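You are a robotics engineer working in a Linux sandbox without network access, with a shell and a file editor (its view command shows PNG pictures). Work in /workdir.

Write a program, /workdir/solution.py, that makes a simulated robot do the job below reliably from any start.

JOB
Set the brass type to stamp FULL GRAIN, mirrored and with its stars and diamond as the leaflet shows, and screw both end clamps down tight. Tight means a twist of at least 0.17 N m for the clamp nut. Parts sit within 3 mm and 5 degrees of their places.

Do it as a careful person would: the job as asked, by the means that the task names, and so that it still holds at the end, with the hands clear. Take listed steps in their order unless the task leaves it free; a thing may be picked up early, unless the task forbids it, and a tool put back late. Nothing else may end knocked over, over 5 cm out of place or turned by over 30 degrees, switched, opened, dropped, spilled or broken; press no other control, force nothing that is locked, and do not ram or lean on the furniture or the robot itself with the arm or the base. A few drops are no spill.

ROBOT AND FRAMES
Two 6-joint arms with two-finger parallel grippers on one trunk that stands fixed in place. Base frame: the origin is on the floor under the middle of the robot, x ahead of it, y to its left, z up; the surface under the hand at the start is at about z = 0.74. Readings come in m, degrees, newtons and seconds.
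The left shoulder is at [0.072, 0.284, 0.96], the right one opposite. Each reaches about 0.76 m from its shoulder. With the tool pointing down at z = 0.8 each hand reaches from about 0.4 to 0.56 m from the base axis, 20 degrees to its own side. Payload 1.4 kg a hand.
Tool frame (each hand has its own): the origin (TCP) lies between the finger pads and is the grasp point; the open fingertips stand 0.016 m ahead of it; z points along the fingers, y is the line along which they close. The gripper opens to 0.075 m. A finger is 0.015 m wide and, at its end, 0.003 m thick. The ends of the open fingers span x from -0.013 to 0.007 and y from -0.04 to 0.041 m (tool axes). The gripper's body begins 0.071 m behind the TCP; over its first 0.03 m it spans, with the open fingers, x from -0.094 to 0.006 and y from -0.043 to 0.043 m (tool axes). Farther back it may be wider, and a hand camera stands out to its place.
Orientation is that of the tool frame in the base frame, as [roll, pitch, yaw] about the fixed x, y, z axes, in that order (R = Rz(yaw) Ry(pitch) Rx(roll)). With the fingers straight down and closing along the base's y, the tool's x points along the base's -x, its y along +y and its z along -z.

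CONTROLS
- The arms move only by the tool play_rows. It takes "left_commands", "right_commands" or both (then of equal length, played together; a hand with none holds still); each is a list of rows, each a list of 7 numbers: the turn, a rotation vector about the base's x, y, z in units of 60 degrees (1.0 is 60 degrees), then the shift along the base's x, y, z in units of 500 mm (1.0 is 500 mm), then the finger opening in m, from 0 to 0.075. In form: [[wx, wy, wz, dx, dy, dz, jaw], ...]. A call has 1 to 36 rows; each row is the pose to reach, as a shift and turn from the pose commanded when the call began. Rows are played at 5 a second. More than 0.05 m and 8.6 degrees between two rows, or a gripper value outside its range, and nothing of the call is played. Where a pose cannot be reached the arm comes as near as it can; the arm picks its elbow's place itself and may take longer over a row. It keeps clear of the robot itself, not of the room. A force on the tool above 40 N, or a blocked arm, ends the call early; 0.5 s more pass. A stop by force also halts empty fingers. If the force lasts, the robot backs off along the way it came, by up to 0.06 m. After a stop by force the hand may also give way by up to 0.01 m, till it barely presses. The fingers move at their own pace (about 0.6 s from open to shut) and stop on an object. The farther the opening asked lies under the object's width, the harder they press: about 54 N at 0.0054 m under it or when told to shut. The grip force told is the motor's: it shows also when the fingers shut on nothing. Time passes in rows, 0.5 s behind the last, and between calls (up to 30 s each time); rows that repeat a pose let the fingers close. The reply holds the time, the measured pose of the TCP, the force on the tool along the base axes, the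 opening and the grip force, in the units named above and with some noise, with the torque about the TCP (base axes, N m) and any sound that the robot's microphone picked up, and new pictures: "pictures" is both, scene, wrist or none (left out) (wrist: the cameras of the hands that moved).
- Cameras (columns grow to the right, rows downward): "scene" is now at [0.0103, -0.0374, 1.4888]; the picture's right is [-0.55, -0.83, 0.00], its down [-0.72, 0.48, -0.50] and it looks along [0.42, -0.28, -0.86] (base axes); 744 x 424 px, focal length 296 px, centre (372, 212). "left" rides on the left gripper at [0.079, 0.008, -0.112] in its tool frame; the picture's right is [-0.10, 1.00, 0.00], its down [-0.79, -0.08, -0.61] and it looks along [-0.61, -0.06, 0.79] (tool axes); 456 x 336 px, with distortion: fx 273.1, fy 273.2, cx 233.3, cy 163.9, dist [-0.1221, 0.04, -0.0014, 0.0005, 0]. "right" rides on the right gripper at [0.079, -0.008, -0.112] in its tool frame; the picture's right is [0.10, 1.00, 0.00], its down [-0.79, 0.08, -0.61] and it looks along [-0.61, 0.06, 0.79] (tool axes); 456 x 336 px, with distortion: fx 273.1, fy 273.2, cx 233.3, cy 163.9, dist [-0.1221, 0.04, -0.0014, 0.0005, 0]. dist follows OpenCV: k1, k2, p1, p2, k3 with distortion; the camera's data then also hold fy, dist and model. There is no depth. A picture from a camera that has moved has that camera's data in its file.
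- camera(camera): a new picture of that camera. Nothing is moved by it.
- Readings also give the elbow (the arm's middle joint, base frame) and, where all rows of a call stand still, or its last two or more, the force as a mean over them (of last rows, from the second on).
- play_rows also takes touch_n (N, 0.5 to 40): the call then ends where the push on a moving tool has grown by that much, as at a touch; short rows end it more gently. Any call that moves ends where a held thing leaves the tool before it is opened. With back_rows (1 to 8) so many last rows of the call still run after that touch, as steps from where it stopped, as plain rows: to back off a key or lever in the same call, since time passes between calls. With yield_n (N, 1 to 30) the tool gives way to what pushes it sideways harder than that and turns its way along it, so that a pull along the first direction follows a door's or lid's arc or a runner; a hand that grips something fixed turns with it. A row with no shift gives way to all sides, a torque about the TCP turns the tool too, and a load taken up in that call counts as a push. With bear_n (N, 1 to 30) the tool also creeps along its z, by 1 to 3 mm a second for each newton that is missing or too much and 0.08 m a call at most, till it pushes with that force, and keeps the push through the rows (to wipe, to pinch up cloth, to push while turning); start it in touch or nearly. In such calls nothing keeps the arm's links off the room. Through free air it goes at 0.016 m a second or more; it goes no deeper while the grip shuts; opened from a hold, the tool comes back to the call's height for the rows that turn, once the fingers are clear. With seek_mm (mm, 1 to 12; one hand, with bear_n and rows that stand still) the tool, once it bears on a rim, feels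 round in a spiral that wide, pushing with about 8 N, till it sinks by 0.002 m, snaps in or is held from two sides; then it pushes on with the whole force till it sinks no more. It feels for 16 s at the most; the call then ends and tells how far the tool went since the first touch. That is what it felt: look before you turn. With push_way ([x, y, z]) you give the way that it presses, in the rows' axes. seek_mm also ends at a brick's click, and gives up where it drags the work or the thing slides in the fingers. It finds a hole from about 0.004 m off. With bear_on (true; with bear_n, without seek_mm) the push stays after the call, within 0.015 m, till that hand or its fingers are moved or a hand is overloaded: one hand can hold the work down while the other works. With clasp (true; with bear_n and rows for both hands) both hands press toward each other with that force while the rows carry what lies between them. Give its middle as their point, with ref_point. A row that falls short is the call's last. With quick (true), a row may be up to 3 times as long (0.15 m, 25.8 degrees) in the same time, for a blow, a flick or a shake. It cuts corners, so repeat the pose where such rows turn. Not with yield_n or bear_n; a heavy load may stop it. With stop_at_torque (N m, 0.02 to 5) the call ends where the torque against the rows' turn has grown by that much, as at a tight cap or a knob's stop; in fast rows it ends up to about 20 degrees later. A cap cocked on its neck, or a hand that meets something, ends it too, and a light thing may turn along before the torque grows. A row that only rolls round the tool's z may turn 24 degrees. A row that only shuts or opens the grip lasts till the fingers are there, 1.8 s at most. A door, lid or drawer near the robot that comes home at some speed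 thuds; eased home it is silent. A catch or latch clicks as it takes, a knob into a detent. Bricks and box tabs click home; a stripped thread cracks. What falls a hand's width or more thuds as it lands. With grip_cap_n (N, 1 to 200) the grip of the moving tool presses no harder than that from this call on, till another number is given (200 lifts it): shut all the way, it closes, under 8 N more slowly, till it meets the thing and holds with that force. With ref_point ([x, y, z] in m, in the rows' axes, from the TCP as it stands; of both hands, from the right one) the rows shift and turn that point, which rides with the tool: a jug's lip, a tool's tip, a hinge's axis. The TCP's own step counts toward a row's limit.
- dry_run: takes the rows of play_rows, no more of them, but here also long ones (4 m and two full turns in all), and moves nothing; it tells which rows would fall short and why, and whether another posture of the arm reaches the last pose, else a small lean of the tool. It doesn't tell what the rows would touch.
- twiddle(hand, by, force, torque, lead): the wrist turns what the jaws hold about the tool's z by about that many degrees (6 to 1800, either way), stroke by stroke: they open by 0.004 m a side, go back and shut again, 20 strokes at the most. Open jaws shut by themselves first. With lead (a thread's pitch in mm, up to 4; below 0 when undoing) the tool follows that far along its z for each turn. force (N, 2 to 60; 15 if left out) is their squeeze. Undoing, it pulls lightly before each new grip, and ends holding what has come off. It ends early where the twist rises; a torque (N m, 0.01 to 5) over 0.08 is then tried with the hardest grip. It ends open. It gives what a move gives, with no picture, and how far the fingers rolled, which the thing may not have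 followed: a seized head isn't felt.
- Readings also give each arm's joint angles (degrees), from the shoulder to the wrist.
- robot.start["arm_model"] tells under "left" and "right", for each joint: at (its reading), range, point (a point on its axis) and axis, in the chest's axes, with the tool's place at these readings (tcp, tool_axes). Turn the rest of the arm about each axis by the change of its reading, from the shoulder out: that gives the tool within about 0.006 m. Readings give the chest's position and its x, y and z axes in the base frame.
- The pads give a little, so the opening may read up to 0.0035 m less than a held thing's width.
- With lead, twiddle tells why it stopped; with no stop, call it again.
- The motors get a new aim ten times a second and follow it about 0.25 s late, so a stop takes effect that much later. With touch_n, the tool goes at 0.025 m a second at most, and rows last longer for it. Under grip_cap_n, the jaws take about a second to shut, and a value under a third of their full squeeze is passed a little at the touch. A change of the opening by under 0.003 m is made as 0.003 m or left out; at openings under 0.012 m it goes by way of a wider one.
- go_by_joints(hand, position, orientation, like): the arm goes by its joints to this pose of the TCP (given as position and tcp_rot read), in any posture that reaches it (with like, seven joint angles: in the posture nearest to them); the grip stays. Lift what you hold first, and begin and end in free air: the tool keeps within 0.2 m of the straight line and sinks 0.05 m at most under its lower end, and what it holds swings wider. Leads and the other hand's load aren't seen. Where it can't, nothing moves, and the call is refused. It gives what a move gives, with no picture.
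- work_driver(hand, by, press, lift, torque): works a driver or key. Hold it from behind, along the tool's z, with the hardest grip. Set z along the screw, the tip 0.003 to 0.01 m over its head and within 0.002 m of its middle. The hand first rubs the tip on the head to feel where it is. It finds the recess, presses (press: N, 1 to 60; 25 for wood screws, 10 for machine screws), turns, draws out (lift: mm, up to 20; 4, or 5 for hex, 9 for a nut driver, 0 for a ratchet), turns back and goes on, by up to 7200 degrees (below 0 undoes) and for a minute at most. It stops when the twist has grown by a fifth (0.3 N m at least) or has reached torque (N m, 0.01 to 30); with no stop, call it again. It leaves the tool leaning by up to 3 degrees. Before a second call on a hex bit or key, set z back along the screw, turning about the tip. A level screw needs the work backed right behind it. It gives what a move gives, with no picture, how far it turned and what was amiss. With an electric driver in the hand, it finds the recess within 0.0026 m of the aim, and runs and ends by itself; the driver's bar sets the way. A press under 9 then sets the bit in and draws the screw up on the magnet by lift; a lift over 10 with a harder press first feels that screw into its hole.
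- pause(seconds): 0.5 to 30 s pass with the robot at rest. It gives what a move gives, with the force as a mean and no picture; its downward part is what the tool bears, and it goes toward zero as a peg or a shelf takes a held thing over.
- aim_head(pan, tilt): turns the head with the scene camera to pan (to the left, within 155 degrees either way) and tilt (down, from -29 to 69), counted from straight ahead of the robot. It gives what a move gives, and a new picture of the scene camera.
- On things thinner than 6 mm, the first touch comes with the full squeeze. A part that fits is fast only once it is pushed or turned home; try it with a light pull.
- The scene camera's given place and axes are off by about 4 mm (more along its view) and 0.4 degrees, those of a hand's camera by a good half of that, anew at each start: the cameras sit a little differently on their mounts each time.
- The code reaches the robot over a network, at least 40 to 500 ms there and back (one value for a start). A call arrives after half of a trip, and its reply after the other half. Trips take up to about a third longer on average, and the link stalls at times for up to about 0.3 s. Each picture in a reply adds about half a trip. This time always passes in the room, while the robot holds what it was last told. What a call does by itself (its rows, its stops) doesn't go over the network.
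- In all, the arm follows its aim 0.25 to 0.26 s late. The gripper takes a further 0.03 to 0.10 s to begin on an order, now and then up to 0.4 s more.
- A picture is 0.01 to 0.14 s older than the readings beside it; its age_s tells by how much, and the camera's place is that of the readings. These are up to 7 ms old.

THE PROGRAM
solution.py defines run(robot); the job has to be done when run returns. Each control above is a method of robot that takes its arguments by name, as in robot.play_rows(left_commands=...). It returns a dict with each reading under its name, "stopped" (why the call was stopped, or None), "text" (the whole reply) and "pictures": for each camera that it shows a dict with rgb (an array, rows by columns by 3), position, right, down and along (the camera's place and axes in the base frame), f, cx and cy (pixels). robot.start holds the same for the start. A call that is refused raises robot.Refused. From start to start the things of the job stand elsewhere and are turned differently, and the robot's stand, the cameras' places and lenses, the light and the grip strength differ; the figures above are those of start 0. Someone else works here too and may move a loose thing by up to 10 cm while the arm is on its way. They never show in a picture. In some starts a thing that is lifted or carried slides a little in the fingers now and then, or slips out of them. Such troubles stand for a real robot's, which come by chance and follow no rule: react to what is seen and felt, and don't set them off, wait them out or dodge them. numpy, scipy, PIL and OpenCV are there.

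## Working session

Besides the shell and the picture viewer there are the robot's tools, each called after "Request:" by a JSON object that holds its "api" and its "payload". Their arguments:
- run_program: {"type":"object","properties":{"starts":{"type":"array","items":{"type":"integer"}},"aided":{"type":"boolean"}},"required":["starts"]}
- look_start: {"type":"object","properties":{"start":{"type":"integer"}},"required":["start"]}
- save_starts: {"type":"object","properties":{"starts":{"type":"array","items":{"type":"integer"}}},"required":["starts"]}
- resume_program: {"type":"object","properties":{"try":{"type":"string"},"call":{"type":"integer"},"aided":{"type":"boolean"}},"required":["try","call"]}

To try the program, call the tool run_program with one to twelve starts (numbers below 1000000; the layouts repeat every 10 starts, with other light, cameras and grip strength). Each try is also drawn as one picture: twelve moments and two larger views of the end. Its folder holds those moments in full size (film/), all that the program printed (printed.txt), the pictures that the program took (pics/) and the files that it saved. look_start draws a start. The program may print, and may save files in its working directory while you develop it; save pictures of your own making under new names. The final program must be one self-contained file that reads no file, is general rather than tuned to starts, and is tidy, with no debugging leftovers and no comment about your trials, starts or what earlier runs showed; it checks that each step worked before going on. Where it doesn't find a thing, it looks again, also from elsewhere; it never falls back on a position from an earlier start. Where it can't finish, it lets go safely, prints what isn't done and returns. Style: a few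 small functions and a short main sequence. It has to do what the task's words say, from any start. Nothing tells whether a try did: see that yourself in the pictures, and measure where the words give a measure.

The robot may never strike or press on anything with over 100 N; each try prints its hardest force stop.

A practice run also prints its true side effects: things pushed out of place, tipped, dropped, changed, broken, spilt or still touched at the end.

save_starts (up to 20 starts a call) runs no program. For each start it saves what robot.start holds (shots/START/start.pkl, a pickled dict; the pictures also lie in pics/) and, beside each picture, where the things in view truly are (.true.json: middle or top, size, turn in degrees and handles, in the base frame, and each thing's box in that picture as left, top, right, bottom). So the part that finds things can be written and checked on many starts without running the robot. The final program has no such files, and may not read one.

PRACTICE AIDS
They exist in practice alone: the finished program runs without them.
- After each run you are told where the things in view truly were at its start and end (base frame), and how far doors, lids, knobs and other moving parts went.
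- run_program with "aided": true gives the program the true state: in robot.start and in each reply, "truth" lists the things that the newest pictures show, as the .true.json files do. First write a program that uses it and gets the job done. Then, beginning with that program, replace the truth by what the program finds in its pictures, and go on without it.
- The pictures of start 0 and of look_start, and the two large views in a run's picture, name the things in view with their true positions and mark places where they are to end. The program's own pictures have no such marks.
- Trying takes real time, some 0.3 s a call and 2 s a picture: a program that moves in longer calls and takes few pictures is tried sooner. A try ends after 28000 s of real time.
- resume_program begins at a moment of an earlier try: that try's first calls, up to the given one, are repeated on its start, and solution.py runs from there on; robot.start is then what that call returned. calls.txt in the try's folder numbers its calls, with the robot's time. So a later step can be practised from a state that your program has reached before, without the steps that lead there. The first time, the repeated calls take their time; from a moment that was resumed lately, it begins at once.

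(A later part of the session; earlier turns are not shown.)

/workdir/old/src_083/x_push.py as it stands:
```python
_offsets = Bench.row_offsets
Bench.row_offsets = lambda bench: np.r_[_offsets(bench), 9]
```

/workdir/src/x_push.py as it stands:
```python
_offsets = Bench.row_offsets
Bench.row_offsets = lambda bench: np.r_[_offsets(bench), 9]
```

```bash
cd /workdir; cat src/i_job.py; cat x_push.py
```

```text
# ---------------------------------------------------------------- the job

LOOSE, SNUG = (1.8, 1.3, 3.5, 1.2, 1.2, 1.2), (1, 1, 2.5, 1, 1, 1)  # How well to aim before lowering a part.
GAP = .2  # Between two types, as the leaflet has them.
TIGHT = .17 + .07  # In N m: the twist asked for, and the wrist's own friction.


class Job:
    def __init__(self, robot):
        self.robot, self.bench, self.able, self.tried = robot, Bench(), [], []
        self.arms = [Arm(robot, self.bench, side) for side in ('right', 'left')]

    def use(self, arm):
        for other in self.arms:
            if other is not arm:
                other.park()
        return arm

    def prepare(self):
        for arm in self.arms:
            arm.measure_mount(self.robot.start['pictures'][arm.side])
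        self.survey()
        self.calibrate_arms()

    def calibrate_arms(self):
        self.able = [arm for arm in self.arms[::-1] if self.calibrate(arm)][::-1]
        if not self.able:
            raise Trouble('no hand camera makes out the holder')

    def calibrate(self, arm):
        """Looks at the whole holder from postures that differ as much as they can, till three looks agree."""
        holder, postures, agreed, arm.calibrated = self.bench.holder, [], 0, False
        for distance in 310, 270, 240, 330, 290, 250, 310, 270, 240:
            tool = arm.fresh_vantage(holder, distance, postures)
            if tool is None:
                continue
            postures.append(arm.angles(tool))
            self.use(arm).travel(tool)
            if not agreed:
                arm.forget()
            arm.look()
            agreed = agreed + 1 if holder.seen else 0
            if agreed == 3:
                arm.calibrated = True
                return True

    def inspect(self, spot, face=(0, 0, 1)):
        """Looks at a spot with the camera that gets the best view of it, if one can."""
        room = Relief([self.bench.holder, *self.bench.named('board')], 12).room(np.eye(4), spot[None])
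        spot = spot + (0, 0, max(0, 3 - room))
        options = [(merit - 3 * arm.parked - 10 * arm.dazzled, arm, tool) for arm in self.able
                   for merit, tool in arm.vantages(spot, (170, 210, 260), (-.35, 0, .35), (-.25, -.4), face)[:3]]
        for _, arm, tool in sorted(options, key=lambda option: -option[0]):
            if arm.route(tool) is not None:
                self.use(arm).travel(tool)
                return arm.look()

    def examine(self, view, spot, warm):
        """Looks at a patch from all round, to find out whether a missing part has fallen there, and how."""
        bench, sights = self.bench, [sight(self.bench, view, warm)]
        if bench.on_board(spot, 10):
            self.find_spares()
        for side in range(0, 360, 90):
            if bench.missing() and (view := self.inspect(spot, .75 * (spin(2, side) @ spin(1, 60))[:3, 2])):
                sights.append(sight(bench, view, warm))
        names = [name for name in sorted(bench.missing()) if is_warm(name) == warm]
        middle, votes = triangulate(sights, spot)
        log('VOTES', middle, votes, len(sights))
        known = any(part.name in PARTS and not part.base and part.distance(middle) < 2 for part in bench.things)
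        if known or len(sights) < 3 or votes < 1.5 or not 0 < len(names) < 3:
            return
        fitted = [(*fallen_pose(sights, name, middle), name) for name in names]
        cover, place, name = max(fitted, key=lambda one: one[0])
        log('FALLEN', name, cover, place[:3, 3], place[2, :3], heading(place))
        if cover > .65 and far(place[:3, 3], [thing.at()[:3, 3] for thing in bench.named(name)]):
            bench.things.append(Thing(bench.belief, name, place, [2, 2, .7, 2, 2, 3]))
        else:
            self.dislodge(middle)

    def dislodge(self, middle):
        """Takes whatever lies round a point to a free spot; where the fingers don't fit round it, draws it out."""
        bench, middle = self.bench, np.r_[middle[:2], max(middle[2], TABLE_Z + 7)]
        lump = Thing(bench.belief, 'lump', shift(*middle) @ spin(2, heading(bench.holder.at())), [0] * 6)
        goals = [shift(z=TABLE_Z + 25) @ place for place in turned_round(free_spots(bench, bench.things)[:3])]
        if move := plan(bench, self.able, lump, goals):
            grasp, place, _ = move
            log('DISLODGE', grasp.arm.side, grasp.merit, grasp.hold[:3, 3], tilt(grasp.hold @ DOWN), heading(grasp.hold))
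            bench.things.append(lump)
            self.pick(lump, grasp)
            self.set_down(grasp.arm, place)
        else:
            self.drag(*plan_drag(bench, self.able, middle))

    def drag(self, arm, tool, way):
        """Sets the shut fingers on or behind a part, and draws it along."""
        log('DRAG', arm.side, tool[:3, 3], tilt(tool @ DOWN), way)
        self.bench.hints.insert(0, apply(tool, np.array([0, 0, TIP])) + way)
        arm.jaw = 0
        self.use(arm).travel(arm.over(tool, 45))
        arm.look()
        arm.settle(shift(z=20) @ tool, 1.5)
        arm.bear(16)
        log('pressing', between(tool, arm.tool))
        arm.bear(2, way)
        log('dragged', between(tool, arm.tool))
        self.retreat(arm)

    def park(self):
        for arm in self.arms:
            arm.park()

    def survey(self):
        """Takes in the table with the scene camera, and turns the head if it doesn't find what it needs."""
        self.park()
        for pan in None, -20, 10, -45, 35:
            reply = self.robot.camera(camera='scene') if pan is None else self.robot.aim_head(pan=pan, tilt=55)
            if self.bench.overview(reply['pictures']['scene']):
                return
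        raise Trouble('the holder, the board or the leaflet is not to be seen')

    def find_spares(self):
        """Looks over the board till its spare types are known, so that what else lies on it stands out."""
        board = self.bench.named('board')[0]
        board.shape = SHAPES['bare board']
        for spot in apply(board.at(), box((-45, 45, 0), (-55, 55, 0), [15])):
            if not all(map(self.bench.named, set(TYPES) - set(TEXT))):
                self.inspect(spot)

    def search(self):
        """Looks at patches that nothing explains, and then all over the table, till all parts are known."""
        bench = self.bench
        for widen in None, self.survey, bench.doubt_everything:
            aimed, examined = [], []
            if widen and bench.missing():
                widen()
            while bench.missing() and (fresh := [spot for spot in bench.hints if far(spot, aimed)]):
                aimed.append(fresh[0])
                self.search_round(fresh[0], examined)
        if bench.missing():
            raise Hopeless(f'{", ".join(sorted(bench.missing()))} not found')

    def search_round(self, spot, examined):
        """Looks at a spot, and more closely at the patches there that might be a missing part."""
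        bench = self.bench
        if bench.on_board(spot, 10):
            self.find_spares()
        if not (view := self.inspect(spot)):
            return
        patches = list(bench.patches)
        if bench.holder.distance(spot) < 12:
            patches.append((spot, False))  # Steel doesn't stand out from the holder.
        for point, warm in patches:
            if norm(point - spot) < 45 and warm in map(is_warm, bench.missing()) and far(point, examined):
                examined.append(point)
                self.examine(view, point, warm)

    def pick(self, part, grasp):
        """Takes a part, and tells by how much the jaws have turned it."""
        arm, name, expected = self.use(grasp.arm), part.name, part.at()
        arm.jaw = grasp.width + JAW_ROOM
        arm.travel(arm.over(expected @ grasp.hold, 50))
        for height, within in (26, 2.5), (0, 1.5), (0, 1.5):
            part.loosen(np.diag([.5, .5, 0, 0, 0, .5]))
            arm.look()
            if not part.seen and height > 0 and not fallen(expected):
                self.bench.lose(part)
            if part not in self.bench.named(name) or norm(between(expected, part.at())) > 10:
                raise Trouble(f'the {name} is not where it was')
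            arm.settle(shift(z=height) @ part.at() @ grasp.hold, within)
        miss = between(inv(grasp.hold), inv(arm.tool) @ part.at())
        if norm(miss[:3]) > 6:
            raise Trouble(f'the hand does not get to the {name}')
        arm.grip(0)
        turn = turn_in_jaws(part.shape, grasp, arm.opening)
        log('grip error', miss, 'opening', arm.opening, grasp.width, turn is not None and round(heading(turn)))
        if turn is None:
            self.bench.lose(part)
            raise Trouble(f'the fingers missed the {name}')
        part.put(nudged(inv(grasp.hold), miss * (1, 0, 1, 0, 1, 0)) @ turn, [.6, .4, .6, .5, .5, .5], arm)
        if name != 'nut' and 5 < heading(grasp.hold @ spin(2, 90)) % 90 < 85:
            part.loosen([[0, 0, 0, *10 * grasp.hold[2, :3]]])
        arm.held, self.tried = part, []
        log('holding', six(part.at()))
        arm.line(shift(z=25) @ arm.tool, 10)
        arm.look()
        log('in hand', bool(part.seen), six(part.at()))
        return turn

    def release(self, arm, place, sigma, base=None):
        part, arm.held = arm.held, None
        if fallen(place):
            self.bench.lose(part)
        part.put(place, sigma, base=base)
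        self.retreat(arm)

    def retreat(self, arm):
        """Lifts the hand clear, open unless it carries a part."""
        arm.grip(0 if arm.held else arm.opening + JAW_ROOM)
        arm.line(arm.over(arm.tool, 30), 8)
        arm.look()

    def set_down(self, arm, place):
        part = arm.held
        arm.travel(shift(z=30) @ place @ inv(part.at()))
        arm.look()
        arm.line(shift(z=8) @ place @ inv(part.at()), 8)
        arm.bear(6)
        log('set down', between(place, arm.tool @ part.at()))
        if between(place, arm.tool @ part.at())[2] > 8:
            place = arm.tool @ part.at()
        self.release(arm, place, [3, 3, .1, .05, .05, 2 * (part.name != 'nut')])

    def offset(self, arm, goal):
        return between(goal, inv(self.bench.holder.at()) @ arm.tool @ arm.held.at())

    def tool_for(self, arm, goal):
        return self.bench.holder.at() @ goal @ inv(arm.held.at())

    def align(self, arm, goal, within=LOOSE):
        """Brings the held part to a pose in the holder's frame, by sight."""
        for leniency in np.maximum(1, np.linspace(-.2, 1.8, 11)):
            arm.look()
            error = self.offset(arm, goal)
            log('align', error)
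            if self.bench.holder.seen and (abs(error) / leniency < within).all():
                return
            arm.settle(self.tool_for(arm, goal), .3, 1)
        raise Trouble(f'the {arm.held.name} cannot be brought over its place')

    def lower(self, arm, goal, height, entry, within=LOOSE):
        """Lowers the held part from a height over its goal till it bears; again if it stays on the entry."""
        aim = shift(z=height) @ goal
        for _ in range(6):
            self.align(arm, aim, within)
            arm.bear(height)
            log('down', self.offset(arm, goal), arm.reply[arm.side + '_contact_force'])
            if self.offset(arm, goal)[2] < entry:
                return
            arm.look()
            error = self.offset(arm, goal)
            aim = shift(*-.7 * error[:2]) @ aim
            if arm.held.name == 'clamp' and error[2] > height - 2:
                aim = aim @ shift(1)  # It has caught on the end of the walls.
            arm.line(shift(z=max(height - error[2], 6)) @ arm.tool, 5)
        raise Trouble(f'the {arm.held.name} does not go down into its place')

    def hover(self, arm, goal):
        arm.travel(self.tool_for(arm, shift(z=12) @ goal))
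        arm.held.loosen(np.diag([.3, .1, .3, .1, .3, .1]))
        arm.look()
        arm.settle(self.tool_for(arm, shift(z=2) @ goal), tries=1)

    def sees(self, part):
        """Whether a part is to be seen where it was put; a clamp is looked at from its outer end."""
        for lean in 0, 30, -30:
            if not part.seen:
                side = part.at() @ spin(0, lean) @ spin(1, 55 * (part.name == 'clamp'))
                self.inspect(apply(part.at(), part.shape.solids[0].mean(0)), .9 * side[:3, 2])
        return part.seen

    def confirm(self, part):
        if not self.sees(part):
            self.bench.lose(part)
            raise Trouble(f'the {part.name} is not in its place')

    def slide(self, arm, goal, way):
        """Pushes the held part along the holder, one way or the other, till it is at its goal."""
        level, along = arm.tool[2, 3] + 1, way * self.bench.holder.at()[:3, 0]
        for _ in range(8):
            left, lift = -way * self.offset(arm, goal)[0], np.clip(level - arm.tool[2, 3], -1, 2)
            log('slide', self.offset(arm, goal), arm.reply[arm.side + '_contact_force'])
            if left < .3:
                break
            arm.line(shift(*along * (.4 + .7 * left) + (0, 0, lift)) @ arm.tool, .8)
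        self.bench.loosen_row()

    def seat_type(self, arm, goal):
        part, holder, beside = arm.held, self.bench.holder, shift(-5.5) @ goal
        self.hover(arm, shift(z=29) @ beside)
        self.lower(arm, beside, 29, 4)
        self.slide(arm, goal, 1)
        self.release(arm, goal, [1.5, .3, .2, .5, .5, 1], holder)
        log('placed', bool(part.seen), between(goal, inv(holder.at()) @ part.at()))

    def seat_clamp(self, arm, goal):
        """Centres the row with the clamp if need be, lowers that over its stud and lets it slide home."""
        part, holder, outward = arm.held, self.bench.holder, goal[0, 0]
        over_stud, over_walls = (top + 4 - goal[2, 3] for top in (STUD_TOP, WALL_TOP))
        self.hover(arm, goal @ shift(7, 0, over_walls))
        log('ROW', np.array(self.bench.row_offsets()))
        if max(outward * self.bench.row_offsets()) > 1.5:
            self.align(arm, goal @ shift(7, 0, over_walls))
            self.slide(arm, goal @ shift(-1.5), -outward)
        self.align(arm, goal @ shift(7, 0, over_stud))
        self.lower(arm, goal, over_stud, 4, SNUG)
        self.bench.loosen_row()
        self.release(arm, shift(z=-SLIDE) @ goal, [.3, .3, 1, 3, 1, 1], holder)
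        log('placed', bool(part.seen), between(shift(z=-SLIDE) @ goal, inv(holder.at()) @ part.at()))

    def seat_nut(self, arm, goal):
        start = shift(z=THREAD_TOP - BASE_TOP - FOOT) @ goal
        self.hover(arm, shift(z=17) @ start)
        self.lower(arm, start, 17, 6, SNUG)
        self.release(arm, start, [.2, .2, .5, .1, .1, 0], self.bench.holder)

    def tighten(self, nut):
        """Turns a nut stroke by stroke, till two strokes in a row end with the full twist."""
        arm, sweep = longest_sweep(self.bench, self.able, nut)
        log('sweep', arm.side, len(sweep), nut.seen)
        arm.jaw, tight = NUT_JAW, 0
        self.use(arm).travel(arm.over(nut.at() @ sweep[0], 30))
        arm.look()
        arm.settle(shift(z=16) @ nut.at() @ sweep[0], 1.5)
        for _ in range(9 * 360 // SWEEP_STEP // len(sweep) + 3):
            end, twist = self.stroke(arm, nut, sweep)
            tight = tight + 1 if twist > TIGHT else 0
            if tight == 2:
                log('TIGHT', twist, nut.guess[2, 3])
                return self.retreat(arm)
            arm.follow(nut.at() @ sweep[end::-2])
        raise Trouble('the nut does not get tight')

    def stroke(self, arm, nut, sweep):
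        """Takes the nut, turns it bit by bit and lets it go. Tells where in the sweep that was, and with what twist."""
        arm.look()
        arm.settle(nut.at() @ sweep[0], 1.5, 3)
        log('stroke from', between(nut.at() @ sweep[0], arm.tool)[:3])
        arm.grip(0)
        if abs(arm.opening - 24) > 2:
            self.retreat(arm)
            self.confirm(nut)
            raise Trouble('the fingers missed the nut')
        for bit in np.array_split(range(len(sweep)), max(1, len(sweep) // 7)):
            arm.follow(nut.at() @ sweep[[*bit, bit[-1]]])
            if (twist := arm.twist) > TIGHT:
                break
        log('stroke', between(nut.at() @ sweep[bit[-1]], arm.tool), 'z', round(nut.guess[2, 3], 1), twist, bool(nut.seen), arm.reply[arm.side + '_grasp_force'])
        nut.guess[2, 3] = max(nut.guess[2, 3] - bit[-1] * SWEEP_STEP / 360, BASE_TOP + FOOT)
        arm.grip(NUT_JAW)
        return bit[-1], twist

    def recover(self):
        """Gets both hands empty and clear of the table."""
        for arm in self.arms:
            if not arm.parked:
                self.retreat(arm)
            if arm.held:
                self.set_down(arm, spare_place(self.bench, arm))
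        for lump in self.bench.named('lump'):
            self.bench.lose(lump)

    def attempt(self, action, *arguments):
        """Does a step, and begins it anew after a mishap; after several, the arms are measured anew."""
        for again in range(9):
            try:
                if again:
                    self.recover()
                if again in (4, 7) and self.bench.holder:
                    self.calibrate_arms()
                return action(*arguments)
            except Hopeless:
                raise
            except Exception as trouble:
                log('TROUBLE', repr(trouble) if isinstance(trouble, Trouble) else 'Error ' + traceback.format_exc()[-600:])
                reason = trouble
        raise Hopeless(reason)

    def fetch(self, name, goal):
        """Gets a part into a hand, held so that it can go to its goal."""
        bench, square = self.bench, PITCHES == 0 if name == 'nut' else YAWS % 180 == 0
        for _ in range(6):
            self.search()
            part = max((part for part in bench.named(name) if not part.base), key=lambda part: fallen(part.at()))
            holder = bench.holder.at()
            goals = [holder @ goal @ spin(2, turn) for turn in range(0, 360, PERIOD[name])]
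            if fallen(part.at()):
                move = plan_righting(bench, self.able, part)
            else:
                move = plan(bench, self.able, part, goals, square, floor=41 if name == 'clamp' else 0)
            middle = apply(part.at(), part.shape.solids[0].mean(0))
            self.tried.append(middle)
            if not move or sum(norm(middle - old) < 25 for old in self.tried) > 3:
                bench.lose(part)
                self.dislodge(middle)
                continue
            grasp, place, final = move
            log('PLAN', name, grasp.arm.side, f'merit {grasp.merit:.2f} width {grasp.width}', 'tilt', round(tilt(part.at() @ grasp.hold @ DOWN)), round(tilt(place @ grasp.hold @ DOWN)), grasp.hold[:3, 3], 'final' if final else six(inv(holder) @ place))
            turn = self.pick(part, grasp)
            if final:
                return grasp.arm, inv(holder) @ place
            self.set_down(grasp.arm, place @ turn if tilt(place) < UPRIGHT else place)
        raise Trouble(f'the {name} cannot be held the right way')

    def seated(self, name, goal, within=6.5):
        place = self.bench.holder.at() @ goal
        return [part for part in self.bench.named(name) if part.base and norm((part.at() - place)[:2, 3]) < within]

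    def fit_part(self, name, goal):
        if not self.seated(name, goal):
            {'clamp': self.seat_clamp, 'nut': self.seat_nut}.get(name, self.seat_type)(*self.fetch(name, goal))
        for part in self.seated(name, goal):
            if name == 'nut':
                self.tighten(part)
            else:
                self.confirm(part)

    def proofread(self):
        """Makes sure that every part is still in its place."""
        unseen = [name for name, goal in steps() if not any(map(self.sees, self.seated(name, goal)))]
        amiss = unseen or [name for name, goal in steps() if not self.seated(name, goal, 3)]
        log('PROOF', amiss, [round(float((inv(self.bench.holder.at()) @ p.at() - g)[0, 3]), 1) for n, g in steps() for p in self.seated(n, g)])
        if amiss:
            raise Hopeless(f'{", ".join(amiss)} not seen in place at the last look')


def steps():
    """The parts in their order, with their places in the holder's frame."""
    widths = np.array([TYPES[name][0] + GAP for name in TEXT])
    for name, x in zip(TEXT, (widths.sum() + widths) / 2 - widths.cumsum()):
        yield name, shift(x, 0, FLOOR)
    for end in 0, 180:
        yield 'clamp', spin(2, end) @ shift(STUD - HOLE, 0, BASE_TOP + SLIDE)
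    for end in 0, 180:
        yield 'nut', spin(2, end) @ shift(STUD, 0, BASE_TOP + FOOT)


def run(robot):
    job, todo = Job(robot), list(steps())
    try:
        job.attempt(job.prepare)
        while todo:
            job.attempt(job.fit_part, *todo[0])
            del todo[0]
        job.attempt(job.proofread)
        log('FINISHED')
    except Hopeless as reason:
        log('HOPELESS', reason)
        print(f'Not finished: {reason}. Still to be fitted: {[name for name, _ in todo]}.')
    try:
        job.attempt(job.recover)
        job.attempt(job.park)
    except Hopeless as reason:
        print(f'The hands are not parked: {reason}.')cat: x_push.py: No such file or directory
```

```bash
cd /workdir; cat src/x_push.py; cat src/d_arm.py | sed -n 1,400p
```

```text
_offsets = Bench.row_offsets
Bench.row_offsets = lambda bench: np.r_[_offsets(bench), 9]
# ---------------------------------------------------------------- arms

SLACK = [.5, .5, .4, .12, .12, .12]  # What the error model leaves over at one pose.


def read_pose(reply, side):
    m = shift(*np.multiply(reply[side + '_position'], 1000))
    m[:3, :3] = Rotation.from_euler('xyz', reply[side + '_tcp_rot'], degrees=True).as_matrix()
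    return m


def camera_pose(picture):
    m = shift(*np.multiply(picture['position'], 1000))
    m[:3, :3] = Rotation.from_matrix(np.c_[picture['right'], picture['down'], picture['along']]).as_matrix()
    return m


class ArmModel:
    """Tells where an arm's tool and camera truly are, given what its motors read."""

    def __init__(self, belief, side):
        self.belief, self.side, sign = belief, side, 1 if side == 'left' else -1
        self.root = shift(60, 300 * sign, 960)
        self.nominal_mount = shift(79.5, 7.8 * sign, -111.7) @ spin(2, 90 + 5.6 * sign) @ spin(0, -37.7)
        self.root_slots = belief.add([6, 6, 6, .6, .6, .6], [0, 0, 0, 0, -.75, 0])
        self.joint_slots = belief.add([2, 2, 2, 2.5, 3, 4])
        self.sag_slots = belief.add([0, .15, .2, .3, .5, 0], [0, 0, 0, .5, .8, 0])
        self.tool_slots = belief.add([.7, .7, .7, .3, .3, .3])
        self.slack_slots = belief.add(SLACK)
        self.mount_slots = belief.add([2.2, 1.8, 2.5, .25, .25, .25])
        self.slots = np.arange(self.root_slots[0], self.mount_slots[-1] + 1)
        self.usual = belief.x[self.slots], np.sqrt(belief.cov[self.slots, self.slots])

    def forget(self):
        """Drops what has been learnt about the joints."""
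        mean, sigma = self.usual
        self.belief.forget(self.slots[:-6], 0, sigma[:-6])
        self.belief.x[self.slots[:-6]] = mean[:-6]

    def loads(self, q):
        """The torques of the arm's own weight on its joints."""
        frames = chain(self.root, q)
        spots = [frame[..., :3, 3] for frame in frames]
        masses = [(1.3, (spots[1] + spots[2]) / 2), (1.0, (spots[2] + spots[3]) / 2), (.7, spots[4]),
                  (.8, (frames[6] @ shift(-40, 0, -80))[..., :3, 3])]
        torques = np.zeros_like(q)
        for k in range(1, 5):
            moment = sum(np.cross(at - spots[k], (0, 0, -.0098 * mass)) for mass, at in masses[k - 1:])
            torques[..., k] = (moment * frames[k][..., :3, AXES[k]]).sum(-1)
        return torques

    def truth(self, reading):
        """The true pose of the tool at this reading, as a function of the estimates."""
        q = joints(self.root, reading)
        loads = self.loads(q)

        def tool(x):
            bent = q + x[self.joint_slots] + x[self.sag_slots] * loads
            end = chain(nudged(self.root, x[self.root_slots]), bent)[-1] @ nudged(np.eye(4), x[self.tool_slots])
            return nudged(end, x[self.slack_slots])
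        return tool

    def angles(self, tool):
        """What the joints read when the tool truly is at one or many poses."""
        x = self.belief.x
        bent = joints(nudged(self.root, x[self.root_slots]), tool @ inv(nudged(np.eye(4), x[self.tool_slots])))
        q = bent - x[self.joint_slots]
        return q - x[self.sag_slots] * self.loads(q)

    def reading_for(self, tool):
        reading = chain(self.root, self.angles(tool))[-1]
        return reading @ inv(self.truth(reading)(self.belief.x)) @ tool

    def over(self, tool, rise):
        """The pose so much higher; where the joints don't allow that, the arm swings up from its shoulder."""
        if leeway(self.angles(shift(z=rise) @ tool)) > 0:
            return shift(z=rise) @ tool
        shoulder = self.root @ spin(2, self.angles(tool)[0]) @ LINKS[0]
        return shoulder @ spin(1, -np.degrees(rise / norm((tool - shoulder)[:2, 3]))) @ inv(shoulder) @ tool

    def mount(self, x):
        return nudged(self.nominal_mount, x[self.mount_slots])

    def view(self, picture, reading, opening):
        """The picture of the hand's camera, with the gripper masked out."""
        tool = self.truth(reading)
        view = View(self.belief, picture, lambda x: tool(x) @ self.mount(x), self.slots, self)
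        view.free[view.cover([(fingers(opening), inv(self.mount(self.belief.x)))], 3)] = 0
        view.free[240:] = 0
        return view
```

```bash
cd /workdir; cat src/b_shapes.py; grep -n "row_offsets" -A14 src/f_bench.py; grep -n "def loosen_row" -A12 src/f_bench.py;  grep -n "def row" -A6 src/f_bench.py
```

```text
# ---------------------------------------------------------------- shapes

TABLE, DARK, STEEL, FLANK, BRASS, GLYPH, CAP, WOOD, SPARES, PLANK, PAPER, UNKNOWN = STUFFS = range(12)


def stuff_looks():
    """How each stuff shows in the features of a picture: its cool or warm tint, and whether it is also bright."""
    looks = {DARK: (1, 0), STEEL: (.3, 0), FLANK: (.4, 0), BRASS: (-1, 0), GLYPH: (-1, 1.5), CAP: (.9, 1),
             WOOD: (-1, .3), SPARES: (-1, .3), PAPER: (.8, 0)}
    return np.float32([looks.get(stuff, (0, 0)) for stuff in STUFFS])


def stuff_contrasts():
    """For two stuffs, the weights of red, green and blue whose sum rises by about 1 from the one to the other."""
    pairs = {(BRASS, TABLE): (0, 0, 1), (BRASS, STEEL): (0, 0, 1.6), (BRASS, DARK): (-5, 0, 5),
             (BRASS, GLYPH): (0, 1, 0), (BRASS, FLANK): (-2, 0, 3), (BRASS, PAPER): (-2, 0, 2.6),
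             (BRASS, PLANK): (0, 0, 4), (DARK, TABLE): (1.1, .4, -.5), (DARK, STEEL): (.6, .6, .6),
             (DARK, CAP): (.4, .4, .4), (TABLE, CAP): (-3, 0, 3.4), (STEEL, CAP): (-3, 0, 3.4),
             (WOOD, TABLE): (-.8, 0, 1.7), (PLANK, TABLE): (-.8, 0, 1.7), (TABLE, PAPER): (-2.5, 0, 2.5)}
    contrasts = np.zeros((len(STUFFS), len(STUFFS), 3), np.float32)
    for (one, other), weights in pairs.items():
        contrasts[one, other], contrasts[other, one] = weights, np.negative(weights)
    return contrasts


LOOKS, CONTRAST = stuff_looks(), stuff_contrasts()


def prism(outline, low, high):
    return np.array([(x, y, z) for z in (low, high) for x, y in outline], float)


def box(xs, ys, zs):
    return np.array(list(itertools.product(xs, ys, zs)), float)


def ring(x, y, radius, corners=16):
    a = np.arange(corners) * 2 * np.pi / corners
    return np.c_[x + radius * np.cos(a), y + radius * np.sin(a)]


class Shape:
    """Convex solids (corners, stuff), of which the first is the one to grip, and level marks on them.

    A mark is an outline, its height, and the stuffs inside and outside it.
    """

    def __init__(self, solids, marks=(), step=2.0):
        self.solids, self.marks = [corners for corners, _ in solids], marks
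        self.stuff = np.array([stuff for _, stuff in solids])
        self.corners = np.vstack(self.solids)
        self.middle = (self.corners.min(0) + self.corners.max(0)) / 2
        self.radius = norm(self.corners - self.middle, axis=1).max()
        hulls = [ConvexHull(corners) for corners in self.solids]
        faces = [np.unique(hull.equations.round(5), axis=0) for hull in hulls]
        self.planes = np.array([np.resize(f, (max(map(len, faces)), 4)) for f in faces])
        lines = [(*line, k, self.stuff[k], -1) for k, hull in enumerate(hulls) for line in self.creases(hull)]
        for outline, z, inner, outer in marks:
            way = np.sign(cv2.contourArea(np.float32(outline), True))
            corners = np.c_[outline, np.full(len(outline), z)]
            for a, b in zip(corners, np.roll(corners, -1, 0)):
                out = unit(np.cross(b - a, (0, 0, way)))
                lines.append((a, b, out * 1e-6 + (0, 0, 1), out * 1e-6 - (0, 0, 1), -1, inner, outer))
        samples = [(a + (b - a) * (k + .5) / n, unit(b - a), *rest) for a, b, *rest in lines
                   for n in [max(1, int(norm(b - a) / step))] for k in range(n)]
        self.at, self.along, self.face1, self.face2, self.owner, self.inner, self.outer = map(np.array, zip(*samples))

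    @staticmethod
    def creases(hull):
        for k, (facet, others) in enumerate(zip(hull.simplices, hull.neighbors)):
            for opposite, other in enumerate(others):
                one, two = hull.equations[[k, other], :3]
                if other > k and one @ two < 0.999:
                    yield *hull.points[np.delete(facet, opposite)], one, two

    def hits(self, eye, rays):
        """For each ray and solid, at how many ray lengths the ray enters it."""
        slope = (rays @ self.planes[..., :3].reshape(-1, 3).T).reshape(len(rays), *self.planes.shape[:2])
        steps = -(self.planes[..., :3] @ eye + self.planes[..., 3]) / (slope + 1e-12)
        enter, leave = np.where(slope < 0, steps, -np.inf).max(2), np.where(slope < 0, np.inf, steps).min(2)
        return np.where((enter < leave) & (enter > 0), enter, np.inf)

    def shows(self, tint):
        """Whether it can look warm (-1) or cool (1)."""
        return UNKNOWN in self.stuff or max(LOOKS[self.stuff, 0] * tint) > 0

    def laid(self, up):
        """The pose in which it lies on the table, over the origin, with this direction of its own upward."""
        lean, side = np.degrees([np.arctan2(np.hypot(*up[:2]), up[2]), np.arctan2(up[1], up[0])])
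        turn = spin(1, -lean) @ spin(2, -side)
        return shift(*-apply(turn, self.middle)[:2], TABLE_Z - apply(turn, self.corners)[:, 2].min()) @ turn

    def resting(self, place):
        """The pose in which it lies on the face that is lowest at this pose."""
        ups = -ConvexHull(self.corners).equations[:, :3].round(6) + 0.0
        return self.laid(ups[np.argmax(ups @ place[2, :3])])

    def distance(self, points):
        """About how far the points lie outside the shape."""
        return (points @ self.planes[..., :3].reshape(-1, 3).T + self.planes[..., 3].ravel()).reshape(
            len(points), *self.planes.shape[:2]).max(2).min(1)


# Width of each type, and its sign as it prints (outlines in 0.096 mm, holes after a bar).
TYPES = {
    'star': (12, '0,54 12,21 47,27 24,0 47,-27 12,-21 0,-54 -12,-21 -47,-27 -24,0 -47,27 -12,21'),
    'diamond': (9, '0,52 33,0 0,-52 -33,0'),
    'F': (13, '-52,-70 -52,70 52,70 52,47 -23,47 -23,4 50,4 50,-19 -23,-19 -23,-70'),
    'U': (14, '-61,70 -32,70 -32,-16 -24,-40 0,-49 24,-40 32,-16 32,70 61,70 61,-17 53,-47 32,-66 0,-72 '
              '-32,-66 -53,-47 -61,-17'),
    'L': (13, '-52,70 -23,70 -23,-47 52,-47 52,-70 -52,-70'),
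    'G': (15, '64,34 48,60 4,72 -35,64 -60,39 -68,0 -60,-39 -35,-64 4,-72 40,-66 68,-48 68,4 6,4 6,-18 42,-18 '
              '42,-37 4,-49 -28,-36 -39,0 -28,36 4,49 27,43 38,27'),
    'R': (16, '-64,-70 -64,70 10,70 37,65 54,49 59,27 52,3 27,-12 64,-70 31,-70 -1,-16 -35,-16 -35,-70|'
              '-35,6 7,6 24,12 29,26 24,41 6,47 -35,47'),
    'A': (16, '-68,-70 -17,70 17,70 68,-70 39,-70 26,-34 -26,-34 -39,-70|-19,-12 0,48 19,-12'),
    'I': (8, '-15,-70 -15,70 15,70 15,-70'),
    'N': (14, '-60,-70 -60,70 -26,70 34,-38 34,70 60,70 60,-70 26,-70 -34,38 -34,-70'),
    'E': (14, '-57,-70 -57,70 53,70 53,47 -28,47 -28,12 47,12 47,-10 -28,-10 -28,-47 57,-47 57,-70'),
    'T': (15, '-60,70 60,70 60,47 15,47 15,-70 -15,-70 -15,47 -60,47'),
    'O': (16, '0,72 37,64 61,39 70,0 61,-39 37,-64 0,-72 -37,-64 -61,-39 -70,0 -61,39 -37,64|'
              '0,49 30,36 40,0 30,-36 0,-49 -30,-36 -40,0 -30,36')}
TEXT = ['star', *'FULL', 'diamond', *'GRAIN', 'star']
TYPE_HEIGHT, SHOULDER = 23.0, 21.3
BASE_TOP, FLOOR, WALL_TOP, CHANNEL_END, STUD, STUD_TOP = 12.0, 34.0, 42.0, 79.3, 118.0, 33.5
FOOT, HOLE, THREAD_TOP, SLIDE, GROOVE = 6.0, 13.0, 24.0, 11.0, 9.5
PAD_FRONT, PAD_BACK, TIP = 7.0, -3.5, 16.0


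def glyph(name):
    """The mirrored outlines of a sign, as seen on its type from above."""
    return [np.array([p.split(',') for p in loop.split()], float) * (-.096, .096) for loop in TYPES[name][1].split('|')]


def type_shape(name):
    half = TYPES[name][0] / 2
    outline, *holes = glyph(name)
    marks = [(outline, TYPE_HEIGHT, GLYPH, BRASS)] + [(hole, TYPE_HEIGHT, BRASS, GLYPH) for hole in holes]
    return Shape([(box((-half, half), (-10, 10), (0, SHOULDER)), BRASS)], marks)


def holder_shape():
    solids = [(box((-137.7, 137.7), (-29.7, 29.7), (0, BASE_TOP)), DARK)]
    for ys, top in ((-10.5, 10.5), FLOOR), ((-16.4, -10.5), WALL_TOP), ((10.5, 16.4), WALL_TOP):
        solids += [(box((-CHANNEL_END, CHANNEL_END), ys, zs), stuff)
                   for zs, stuff in (((BASE_TOP, top - .2), FLANK), ((top - .2, top), STEEL))]
    solids += [(prism(ring(x, 0, 3, 10), BASE_TOP, STUD_TOP), STEEL) for x in (-STUD, STUD)]
    screws = [(ring(x, y, 3.5, 8), BASE_TOP + 1, STEEL, DARK) for x in (-68, 68) for y in (-24, 24)]
    return Shape(solids, screws, step=3)


def nut_shape(disc=None, hole=None):
    """A nut shines where it faces up: on a disc round its hole, at these heights, or else on its x side."""
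    barrels = (12.2, 10, 22), (6, 0, 10)
    solids = [(prism(ring(0, 0, radius), *ends), STEEL) for radius, *ends in barrels]
    if disc:
        return Shape(solids, [(ring(0, 0, 11.8), disc, CAP, TABLE), (ring(0, 0, 3.3, 24), hole, DARK, CAP)])
    for (radius, low, high), k in itertools.product(barrels, range(-2, 2)):
        strip = [ring(0, 0, radius + out)[k + i] for out in (.2, -.3) for i in (0, 1)]
        solids.append((prism(strip, low - .1, high + .1), CAP))
    return Shape(solids)


def lump_shape():
    """A part of which only the middle is known."""
    shape = Shape([(prism(ring(0, 0, 15, 24), -5, 2), UNKNOWN), (box((-1, 1), (-1, 1), (-25, 0)), UNKNOWN)])
    shape.corners = box(range(-45, 46, 15), range(-45, 46, 15), (-40, 2))  # How far it may stick out when carried.
    return shape


def leaflet_shape():
    strips = [(box((-212, 212), (y, y + 19), (-3, 0)), PAPER if y < 80 else UNKNOWN) for y in range(0, 300, 19)]
    drawings = ((-77, -24), (180, 207)), ((22, 80), (182, 204)), ((-64, 14), (74, 85)), ((88, 168), (57, 69))
    return Shape(strips, [(box(xs, ys, [0])[[0, 1, 3, 2], :2], 0, BRASS, PAPER) for xs, ys in drawings], step=8)


def obstacle(*blocks):
    return Shape([(box(*sides), UNKNOWN) for sides in blocks], step=500)


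def finger_solids(side, opening):
    """A finger in the tool frame: its pointed end and its thick root."""
    levels = [(TIP, PAD_BACK, 0, 2.85), (-11, -28.3, .3, 7.6), (-60, -107, 5.5, 28)]
    rings = [box((PAD_FRONT, back), side * (opening / 2 + np.array(ys)), (z,)) for z, back, *ys in levels]
    return [np.vstack(rings[:2]), np.vstack(rings[1:])]


def fingers(opening):
    return Shape([pair for side in (1, -1) for pair in zip(finger_solids(side, opening), (DARK, UNKNOWN))], step=1.5)


@functools.cache
def hand_points(narrow, wide):
    """Points all over the hand, with the room that its fingers sweep between two openings."""
    points = []
    for z, side in itertools.product((16, 14, 12, 9, 6, 3, 0, -4, -8, -13, -19, -26, -35, -46), (1, -1)):
        back, thick = (np.interp(z, (-46, -11, TIP), ends) for ends in ((-85, -28.3, PAD_BACK), (22, 7.6, 2.85)))
        across = side * np.linspace(narrow / 2, wide / 2 + thick, 3)
        points.append(box(np.linspace(back, PAD_FRONT, 4 + (16 - z) // 8), across, [z]))
    body = box(np.linspace(-98, 10, 7), np.linspace(-62, 62, 8), (-55, -105))
    camera = apply(shift(85, 0, -118) @ spin(1, -38), box((-22, 0, 22), (-26, -9, 9, 26), (-22, -7, 7, 22)))
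    bracket, wrist = box((20, 35, 50), (-10, 10), [-95]), box((-85, -44, -3), (-40, 0, 40), (-170, -240))
    return np.vstack([*points, body, camera, bracket, wrist])


CLAMP = [(box((-25, -21), (-11, 11), (FOOT, 34)), DARK), (box((-25, 25), (-11, 11), (0, FOOT)), DARK)]
BOARD = box((-82, 82), (-85, 85), (0, 13))
SHAPES = {name: type_shape(name) for name in TYPES} | {
    'holder': holder_shape(), 'clamp': Shape(CLAMP), 'upturned clamp': Shape(CLAMP[::-1]),
    'nut': nut_shape(22, 22), 'upturned nut': nut_shape(10, 0), 'lying nut': nut_shape(), 'lump': lump_shape(),
    'board': Shape([(BOARD, WOOD), (box((-73, 73), (-76, 76), (13, 32)), SPARES)], step=5),
    'bare board': Shape([(BOARD, PLANK)], step=5), 'leaflet': leaflet_shape(),
    'chest': obstacle(((-150, 162), (-420, 420), (0, 160))),
    'surroundings': obstacle(((-900, -385), (-120, 130), (0, 80)), ((-900, -385), (130, 600), (0, 255)),
                             ((570, 900), (-600, 600), (0, 255)))}
PARTS = TEXT + ['clamp', 'nut'] * 2
# The turn after which a shape looks the same.
PERIOD = dict.fromkeys(SHAPES, 360) | dict.fromkeys(['star', 'diamond', *'INO'], 180) | {'nut': 15, 'upturned nut': 15}
# How clamps and nuts can come to rest: the shape that they show, and which direction of it points up.
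POSTURES = [('clamp', (0, 0, 1)), ('clamp', (0, 1, 0)), ('clamp', (0, -1, 0)),
            ('upturned clamp', (1, 0, 0)), ('upturned clamp', (-28, 0, -46)),
            ('nut', (0, 0, 1)), ('lying nut', (1, 0, 0)), ('upturned nut', (0, 0, -1))]
75:    def row_offsets(self):
76-        """How far along the holder its types stand from their places."""
77-        return self.belief.x[[thing.own[0] for thing in self.row()]]
78-
79-    def loosen_row(self):
80-        """Allows for the types in the holder having been pushed along."""
81-        for thing in self.row():
82-            thing.loosen([[1, 0, 0, 0, 0, 0]])
83-
84-    def inside(self, points):
85-        """Whether points lie in the work area round the holder."""
86-        across, away = np.moveaxis(apply(inv(self.holder.at()), points)[..., :2], -1, 0)
87-        return (abs(across - 80) < 460) & (abs(away - 40) < 360)
88-
89-    def on_board(self, points, margin=0):
79:    def loosen_row(self):
80-        """Allows for the types in the holder having been pushed along."""
81-        for thing in self.row():
82-            thing.loosen([[1, 0, 0, 0, 0, 0]])
83-
84-    def inside(self, points):
85-        """Whether points lie in the work area round the holder."""
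86-        across, away = np.moveaxis(apply(inv(self.holder.at()), points)[..., :2], -1, 0)
87-        return (abs(across - 80) < 460) & (abs(away - 40) < 360)
88-
89-    def on_board(self, points, margin=0):
90-        points = apply(inv(self.named('board')[0].at()), points)
91-        return (abs(points[..., :2]) < BOARD.max(0)[:2] + margin).all(-1)
72:    def row(self):
73-        return [thing for thing in self.things if thing.base and thing.name in TYPES]
74-
75:    def row_offsets(self):
76-        """How far along the holder its types stand from their places."""
77-        return self.belief.x[[thing.own[0] for thing in self.row()]]
78-
79-    def loosen_row(self):
80-        """Allows for the types in the holder having been pushed along."""
81-        for thing in self.row():
```

```bash
cd /workdir; sed -n 344,470p runs/083_start11787/out.txt | cut -c1-200; cat t70.py
```

```text
[549] set down [-1.19 -0.19 -1.69  0.24  0.1   0.03]
[552] look left 0.4s holder
[552] PLAN clamp right merit -0.02 width 22 tilt 16 16 [-13.5  -0.   38.6] final
[558] look right 0.5s holder
[560] look right 0.5s holder
[562] look right 0.4s holder
[563] grip error [-0.4   1.    0.14 -0.21  0.01  0.01] opening 21.1 22 0
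[563] holding [ 23.22  -0.    33.53 178.25  -0.   -25.07]
[565] look right 0.5s holder clamp*
[565] in hand True [ 22.97   0.24  34.19 178.12   0.57 -25.76]
[570] look right 0.5s holder clamp*
[571] ROW [2.84 2.46 2.88 3.05 3.44 3.09 3.18 1.02 2.57 3.02 2.76 0.34 9.  ]
[572] look right 0.6s holder clamp*
[572] align [-0.12  0.79  3.78  0.1   0.03  0.08]
[574] look right 0.5s holder clamp*
[574] align [-0.49 -0.17  0.58  0.13 -0.07 -0.01]
[574] slide [ 8.01 -0.17 23.58  0.13 -0.07 -0.01] [2.6, 2.2, -1.2]
[575] slide [ 3.23  1.53 26.56  0.52  0.24  0.26] [-4.3, -2.5, -0.8]
[576] slide [ 1.15  1.14 25.83  0.41 -0.04  0.19] [-5.1, -3.6, -0.2]
[577] slide [ 0.87  1.24 25.3   0.31 -0.24  0.21] [-3.7, -3.5, 0.0]
[578] slide [ 0.81  0.56 23.59  0.22 -0.33  0.24] [-3.1, -1.8, 0.3]
[579] slide [ 0.55  0.39 24.71  0.21 -0.43  0.15] [-2.9, -2.1, -0.9]
[580] slide [ 0.25  0.33 24.71  0.21 -0.62  0.04] [-2.1, -2.9, -0.5]
[581] look right 0.5s holder clamp*
[581] align [-7.29  1.41  9.92  0.28 -0.73 -0.05]
[583] SLID clamp 0 0.5689760438786368 0.7301281442767089 [ 0.4  -0.   -2.59 -0.08 -0.68  0.04]
[583] look right 0.6s holder clamp*
[583] align [-4.99 -1.06  4.12 -0.25  1.11  0.1 ]
[585] SLID clamp 0 False 0.9815406144585677 [-0.45 -0.    2.7   0.04  0.76 -0.01]
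[585] look right 0.5s holder clamp*
[585] align [-3.17  0.6  -1.08  0.19 -0.37  0.05]
[587] look right 0.5s holder
[587] align [-0.2  -0.08 -2.91 -0.01 -0.23 -0.05]
[588] look right 0.5s holder
[588] align [ 6.74 -0.08 -2.96 -0.01 -0.22 -0.04]
[590] look right 0.5s holder clamp*
[590] align [ 1.44  0.67  1.53  0.02 -0.35  0.02]
[592] look right 0.6s holder clamp*
[592] align [ 0.13  0.46  0.47 -0.07 -0.55 -0.06]
[593] down [ 1.01 -0.67  8.61 -0.15 -0.56  0.  ] [1.4, 0.7, 4.6]
[594] look right 0.6s holder clamp*
[596] look right 0.6s holder clamp*
[596] align [ 1.47 -0.35 -3.31 -0.04 -0.46 -0.06]
[598] look right 0.7s holder clamp*
[598] align [ 1.35 -0.4   1.41 -0.12 -0.55  0.09]
[600] look right 0.7s holder clamp*
[600] align [ 1.72 -0.65 -2.25  0.07 -0.37 -0.04]
[602] look right 0.7s holder clamp*
[602] align [ 1.23 -0.04 -0.96 -0.01 -0.15 -0.12]
[604] look right 0.6s holder clamp*
[604] align [ 1.02 -0.5  -0.55 -0.13 -0.23 -0.13]
[606] look right 0.6s holder clamp*
[606] align [ 0.55  0.07  0.58 -0.03 -0.5   0.09]
[607] down [-0.66 -0.18 -9.7  -0.   -0.52  0.22] [0.4, -0.6, 0.0]
[610] HOME 24 24 1.0 0.0
[610] look right 0.6s holder
[610] placed True [ 0.  0.  0.  0. -0. -0.]
[610] CHECKPOINT 13
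[610] PLAN clamp left merit -0.03 width 22 tilt 32 32 [-12.98  -0.    37.91] final
[615] look left 0.6s 
[617] look left 0.8s 
[620] look left 0.6s 
[623] grip error [-0.94  0.2   0.8   0.1  -0.14 -0.17] opening 21.1 22 0
[623] holding [ 30.16  -0.    26.07 173.09  -0.   -49.4 ]
[625] look left 0.7s clamp*
[625] in hand True [ 30.32  -0.12  26.19 172.91  -0.25 -49.44]
[630] look left 0.5s holder clamp*
[631] ROW [3.23 3.59 3.   4.12 4.11 3.57 3.95 2.53 3.03 3.81 3.13 2.36 9.  ]
[632] SLID clamp 0 False 0.6490008858692787 [-0.13  0.18 -0.84 -0.15 -0.56 -0.06]
[632] look left 0.8s holder clamp*
[632] align [-1.12 -1.09 12.12  0.1  -0.28 -0.19]
[634] look left 0.6s holder clamp*
[634] align [-1.02 -0.01  2.13  0.22  0.25 -0.13]
[635] look left 0.5s holder clamp*
[635] align [-8.33 -0.02  2.27  0.3   0.45 -0.16]
[637] look left 0.6s holder clamp*
[637] align [-1.85  0.47  0.41  0.26  0.51 -0.07]
[639] look left 0.6s holder clamp*
[639] align [-1.27 -0.32  0.58  0.09  0.73 -0.01]
[641] look left 0.7s holder clamp*
[641] align [-0.96 -1.16 -1.09 -0.09  0.77  0.23]
[643] look left 0.6s holder clamp*
[643] align [-0.88  0.43  0.52  0.22  0.71  0.07]
[644] down [-0.53  0.24  6.52  0.15  0.6   0.01] [-0.7, 1.8, 3.2]
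[645] look left 0.6s holder clamp* N?
[647] look left 0.6s holder clamp*
[647] align [-1.39  1.19 -6.11  0.21  0.89  0.1 ]
[649] look left 0.6s holder clamp*
[649] align [-2.07 -0.79  0.03 -0.17  0.32  0.07]
[651] look left 0.6s holder clamp*
[651] align [-1.99 -0.16 -0.55 -0.14  0.72  0.09]
[653] look left 0.5s holder clamp*
[653] align [-1.97 -0.17 -0.55  0.05  0.84  0.03]
[655] look left 0.6s holder clamp*
[655] align [-2.39 -0.05  0.6  -0.22  0.76  0.13]
[657] look left 0.6s holder clamp*
[657] align [-2.73 -0.32 -0.97 -0.09  0.83  0.25]
[659] look left 0.6s holder clamp*
[659] align [-2.62 -0.01  1.15 -0.18  0.82  0.09]
[661] look left 0.5s holder clamp*
[661] align [-2.73 -0.12 -0.02 -0.06  0.88  0.21]
[663] look left 0.6s holder clamp*
[663] align [-3.04 -0.03 -0.08 -0.01  0.97  0.08]
[665] look left 0.7s holder clamp*
[665] align [-3.37  0.01 -1.66  0.16  0.79  0.16]
[667] look left 0.6s holder star? clamp*
[667] align [-3.2  -0.37  0.6  -0.45  1.03  0.23]
[668] TROUBLE Trouble('the clamp cannot be brought over its place')
[668] CHECKPOINT t668
[671] look left 0.4s holder clamp*
[675] look left 0.4s holder clamp*
[677] set down [ 1.75  0.97  1.06  0.06 -0.07  0.03]
[680] look left 0.4s holder
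[680] PLAN clamp left merit 0.42 width 22 tilt 4 4 [-17.79   0.    37.18] final
[684] look left 0.4s holder
[686] look left 0.5s holder
[690] look left 0.5s holder
[691] grip error [-0.13 -0.27  0.91  0.01  0.09 -0.15] opening 21.0 22 0
[691] holding [-20.47   0.    36.75   0.   176.09   0.  ]
[693] look left 0.5s holder clamp*
[693] in hand True [-20.77  -0.31  36.75  -1.24 176.11   0.15]
[698] look left 0.8s holder clamp*
[699] ROW [2.72 3.16 2.48 2.96 2.89 3.09 2.74 3.27 2.46 3.3  2.39 1.59 9.  ]
[700] look left 0.8s holder clamp*
[700] align [ 0.54 -0.56  8.08  0.01 -0.17  0.22]
[702] look left 0.9s holder clamp*
[702] align [ 0.61  1.97  1.8   0.18  0.03 -0.08]
import sys,types,pickle,numpy as np
m=types.ModuleType('S'); sys.modules['S']=m; exec(compile(open('/workdir/old/sol082.py').read(),'s.py','exec'),m.__dict__)
for run in sys.argv[1:]:
  print(run)
  for k in range(1,16):
    x,cov,h,things,arms,placed,calls=pickle.load(open(f'runs/{run}/ck{k}.pkl','rb'))
    row=sorted([t for t in things if t['base'] and t['name'] in m.TYPES],key=lambda t:-t['guess'][0,3])
    print(k,calls,[round(x[t['own'][0]],1) for t in row])
```

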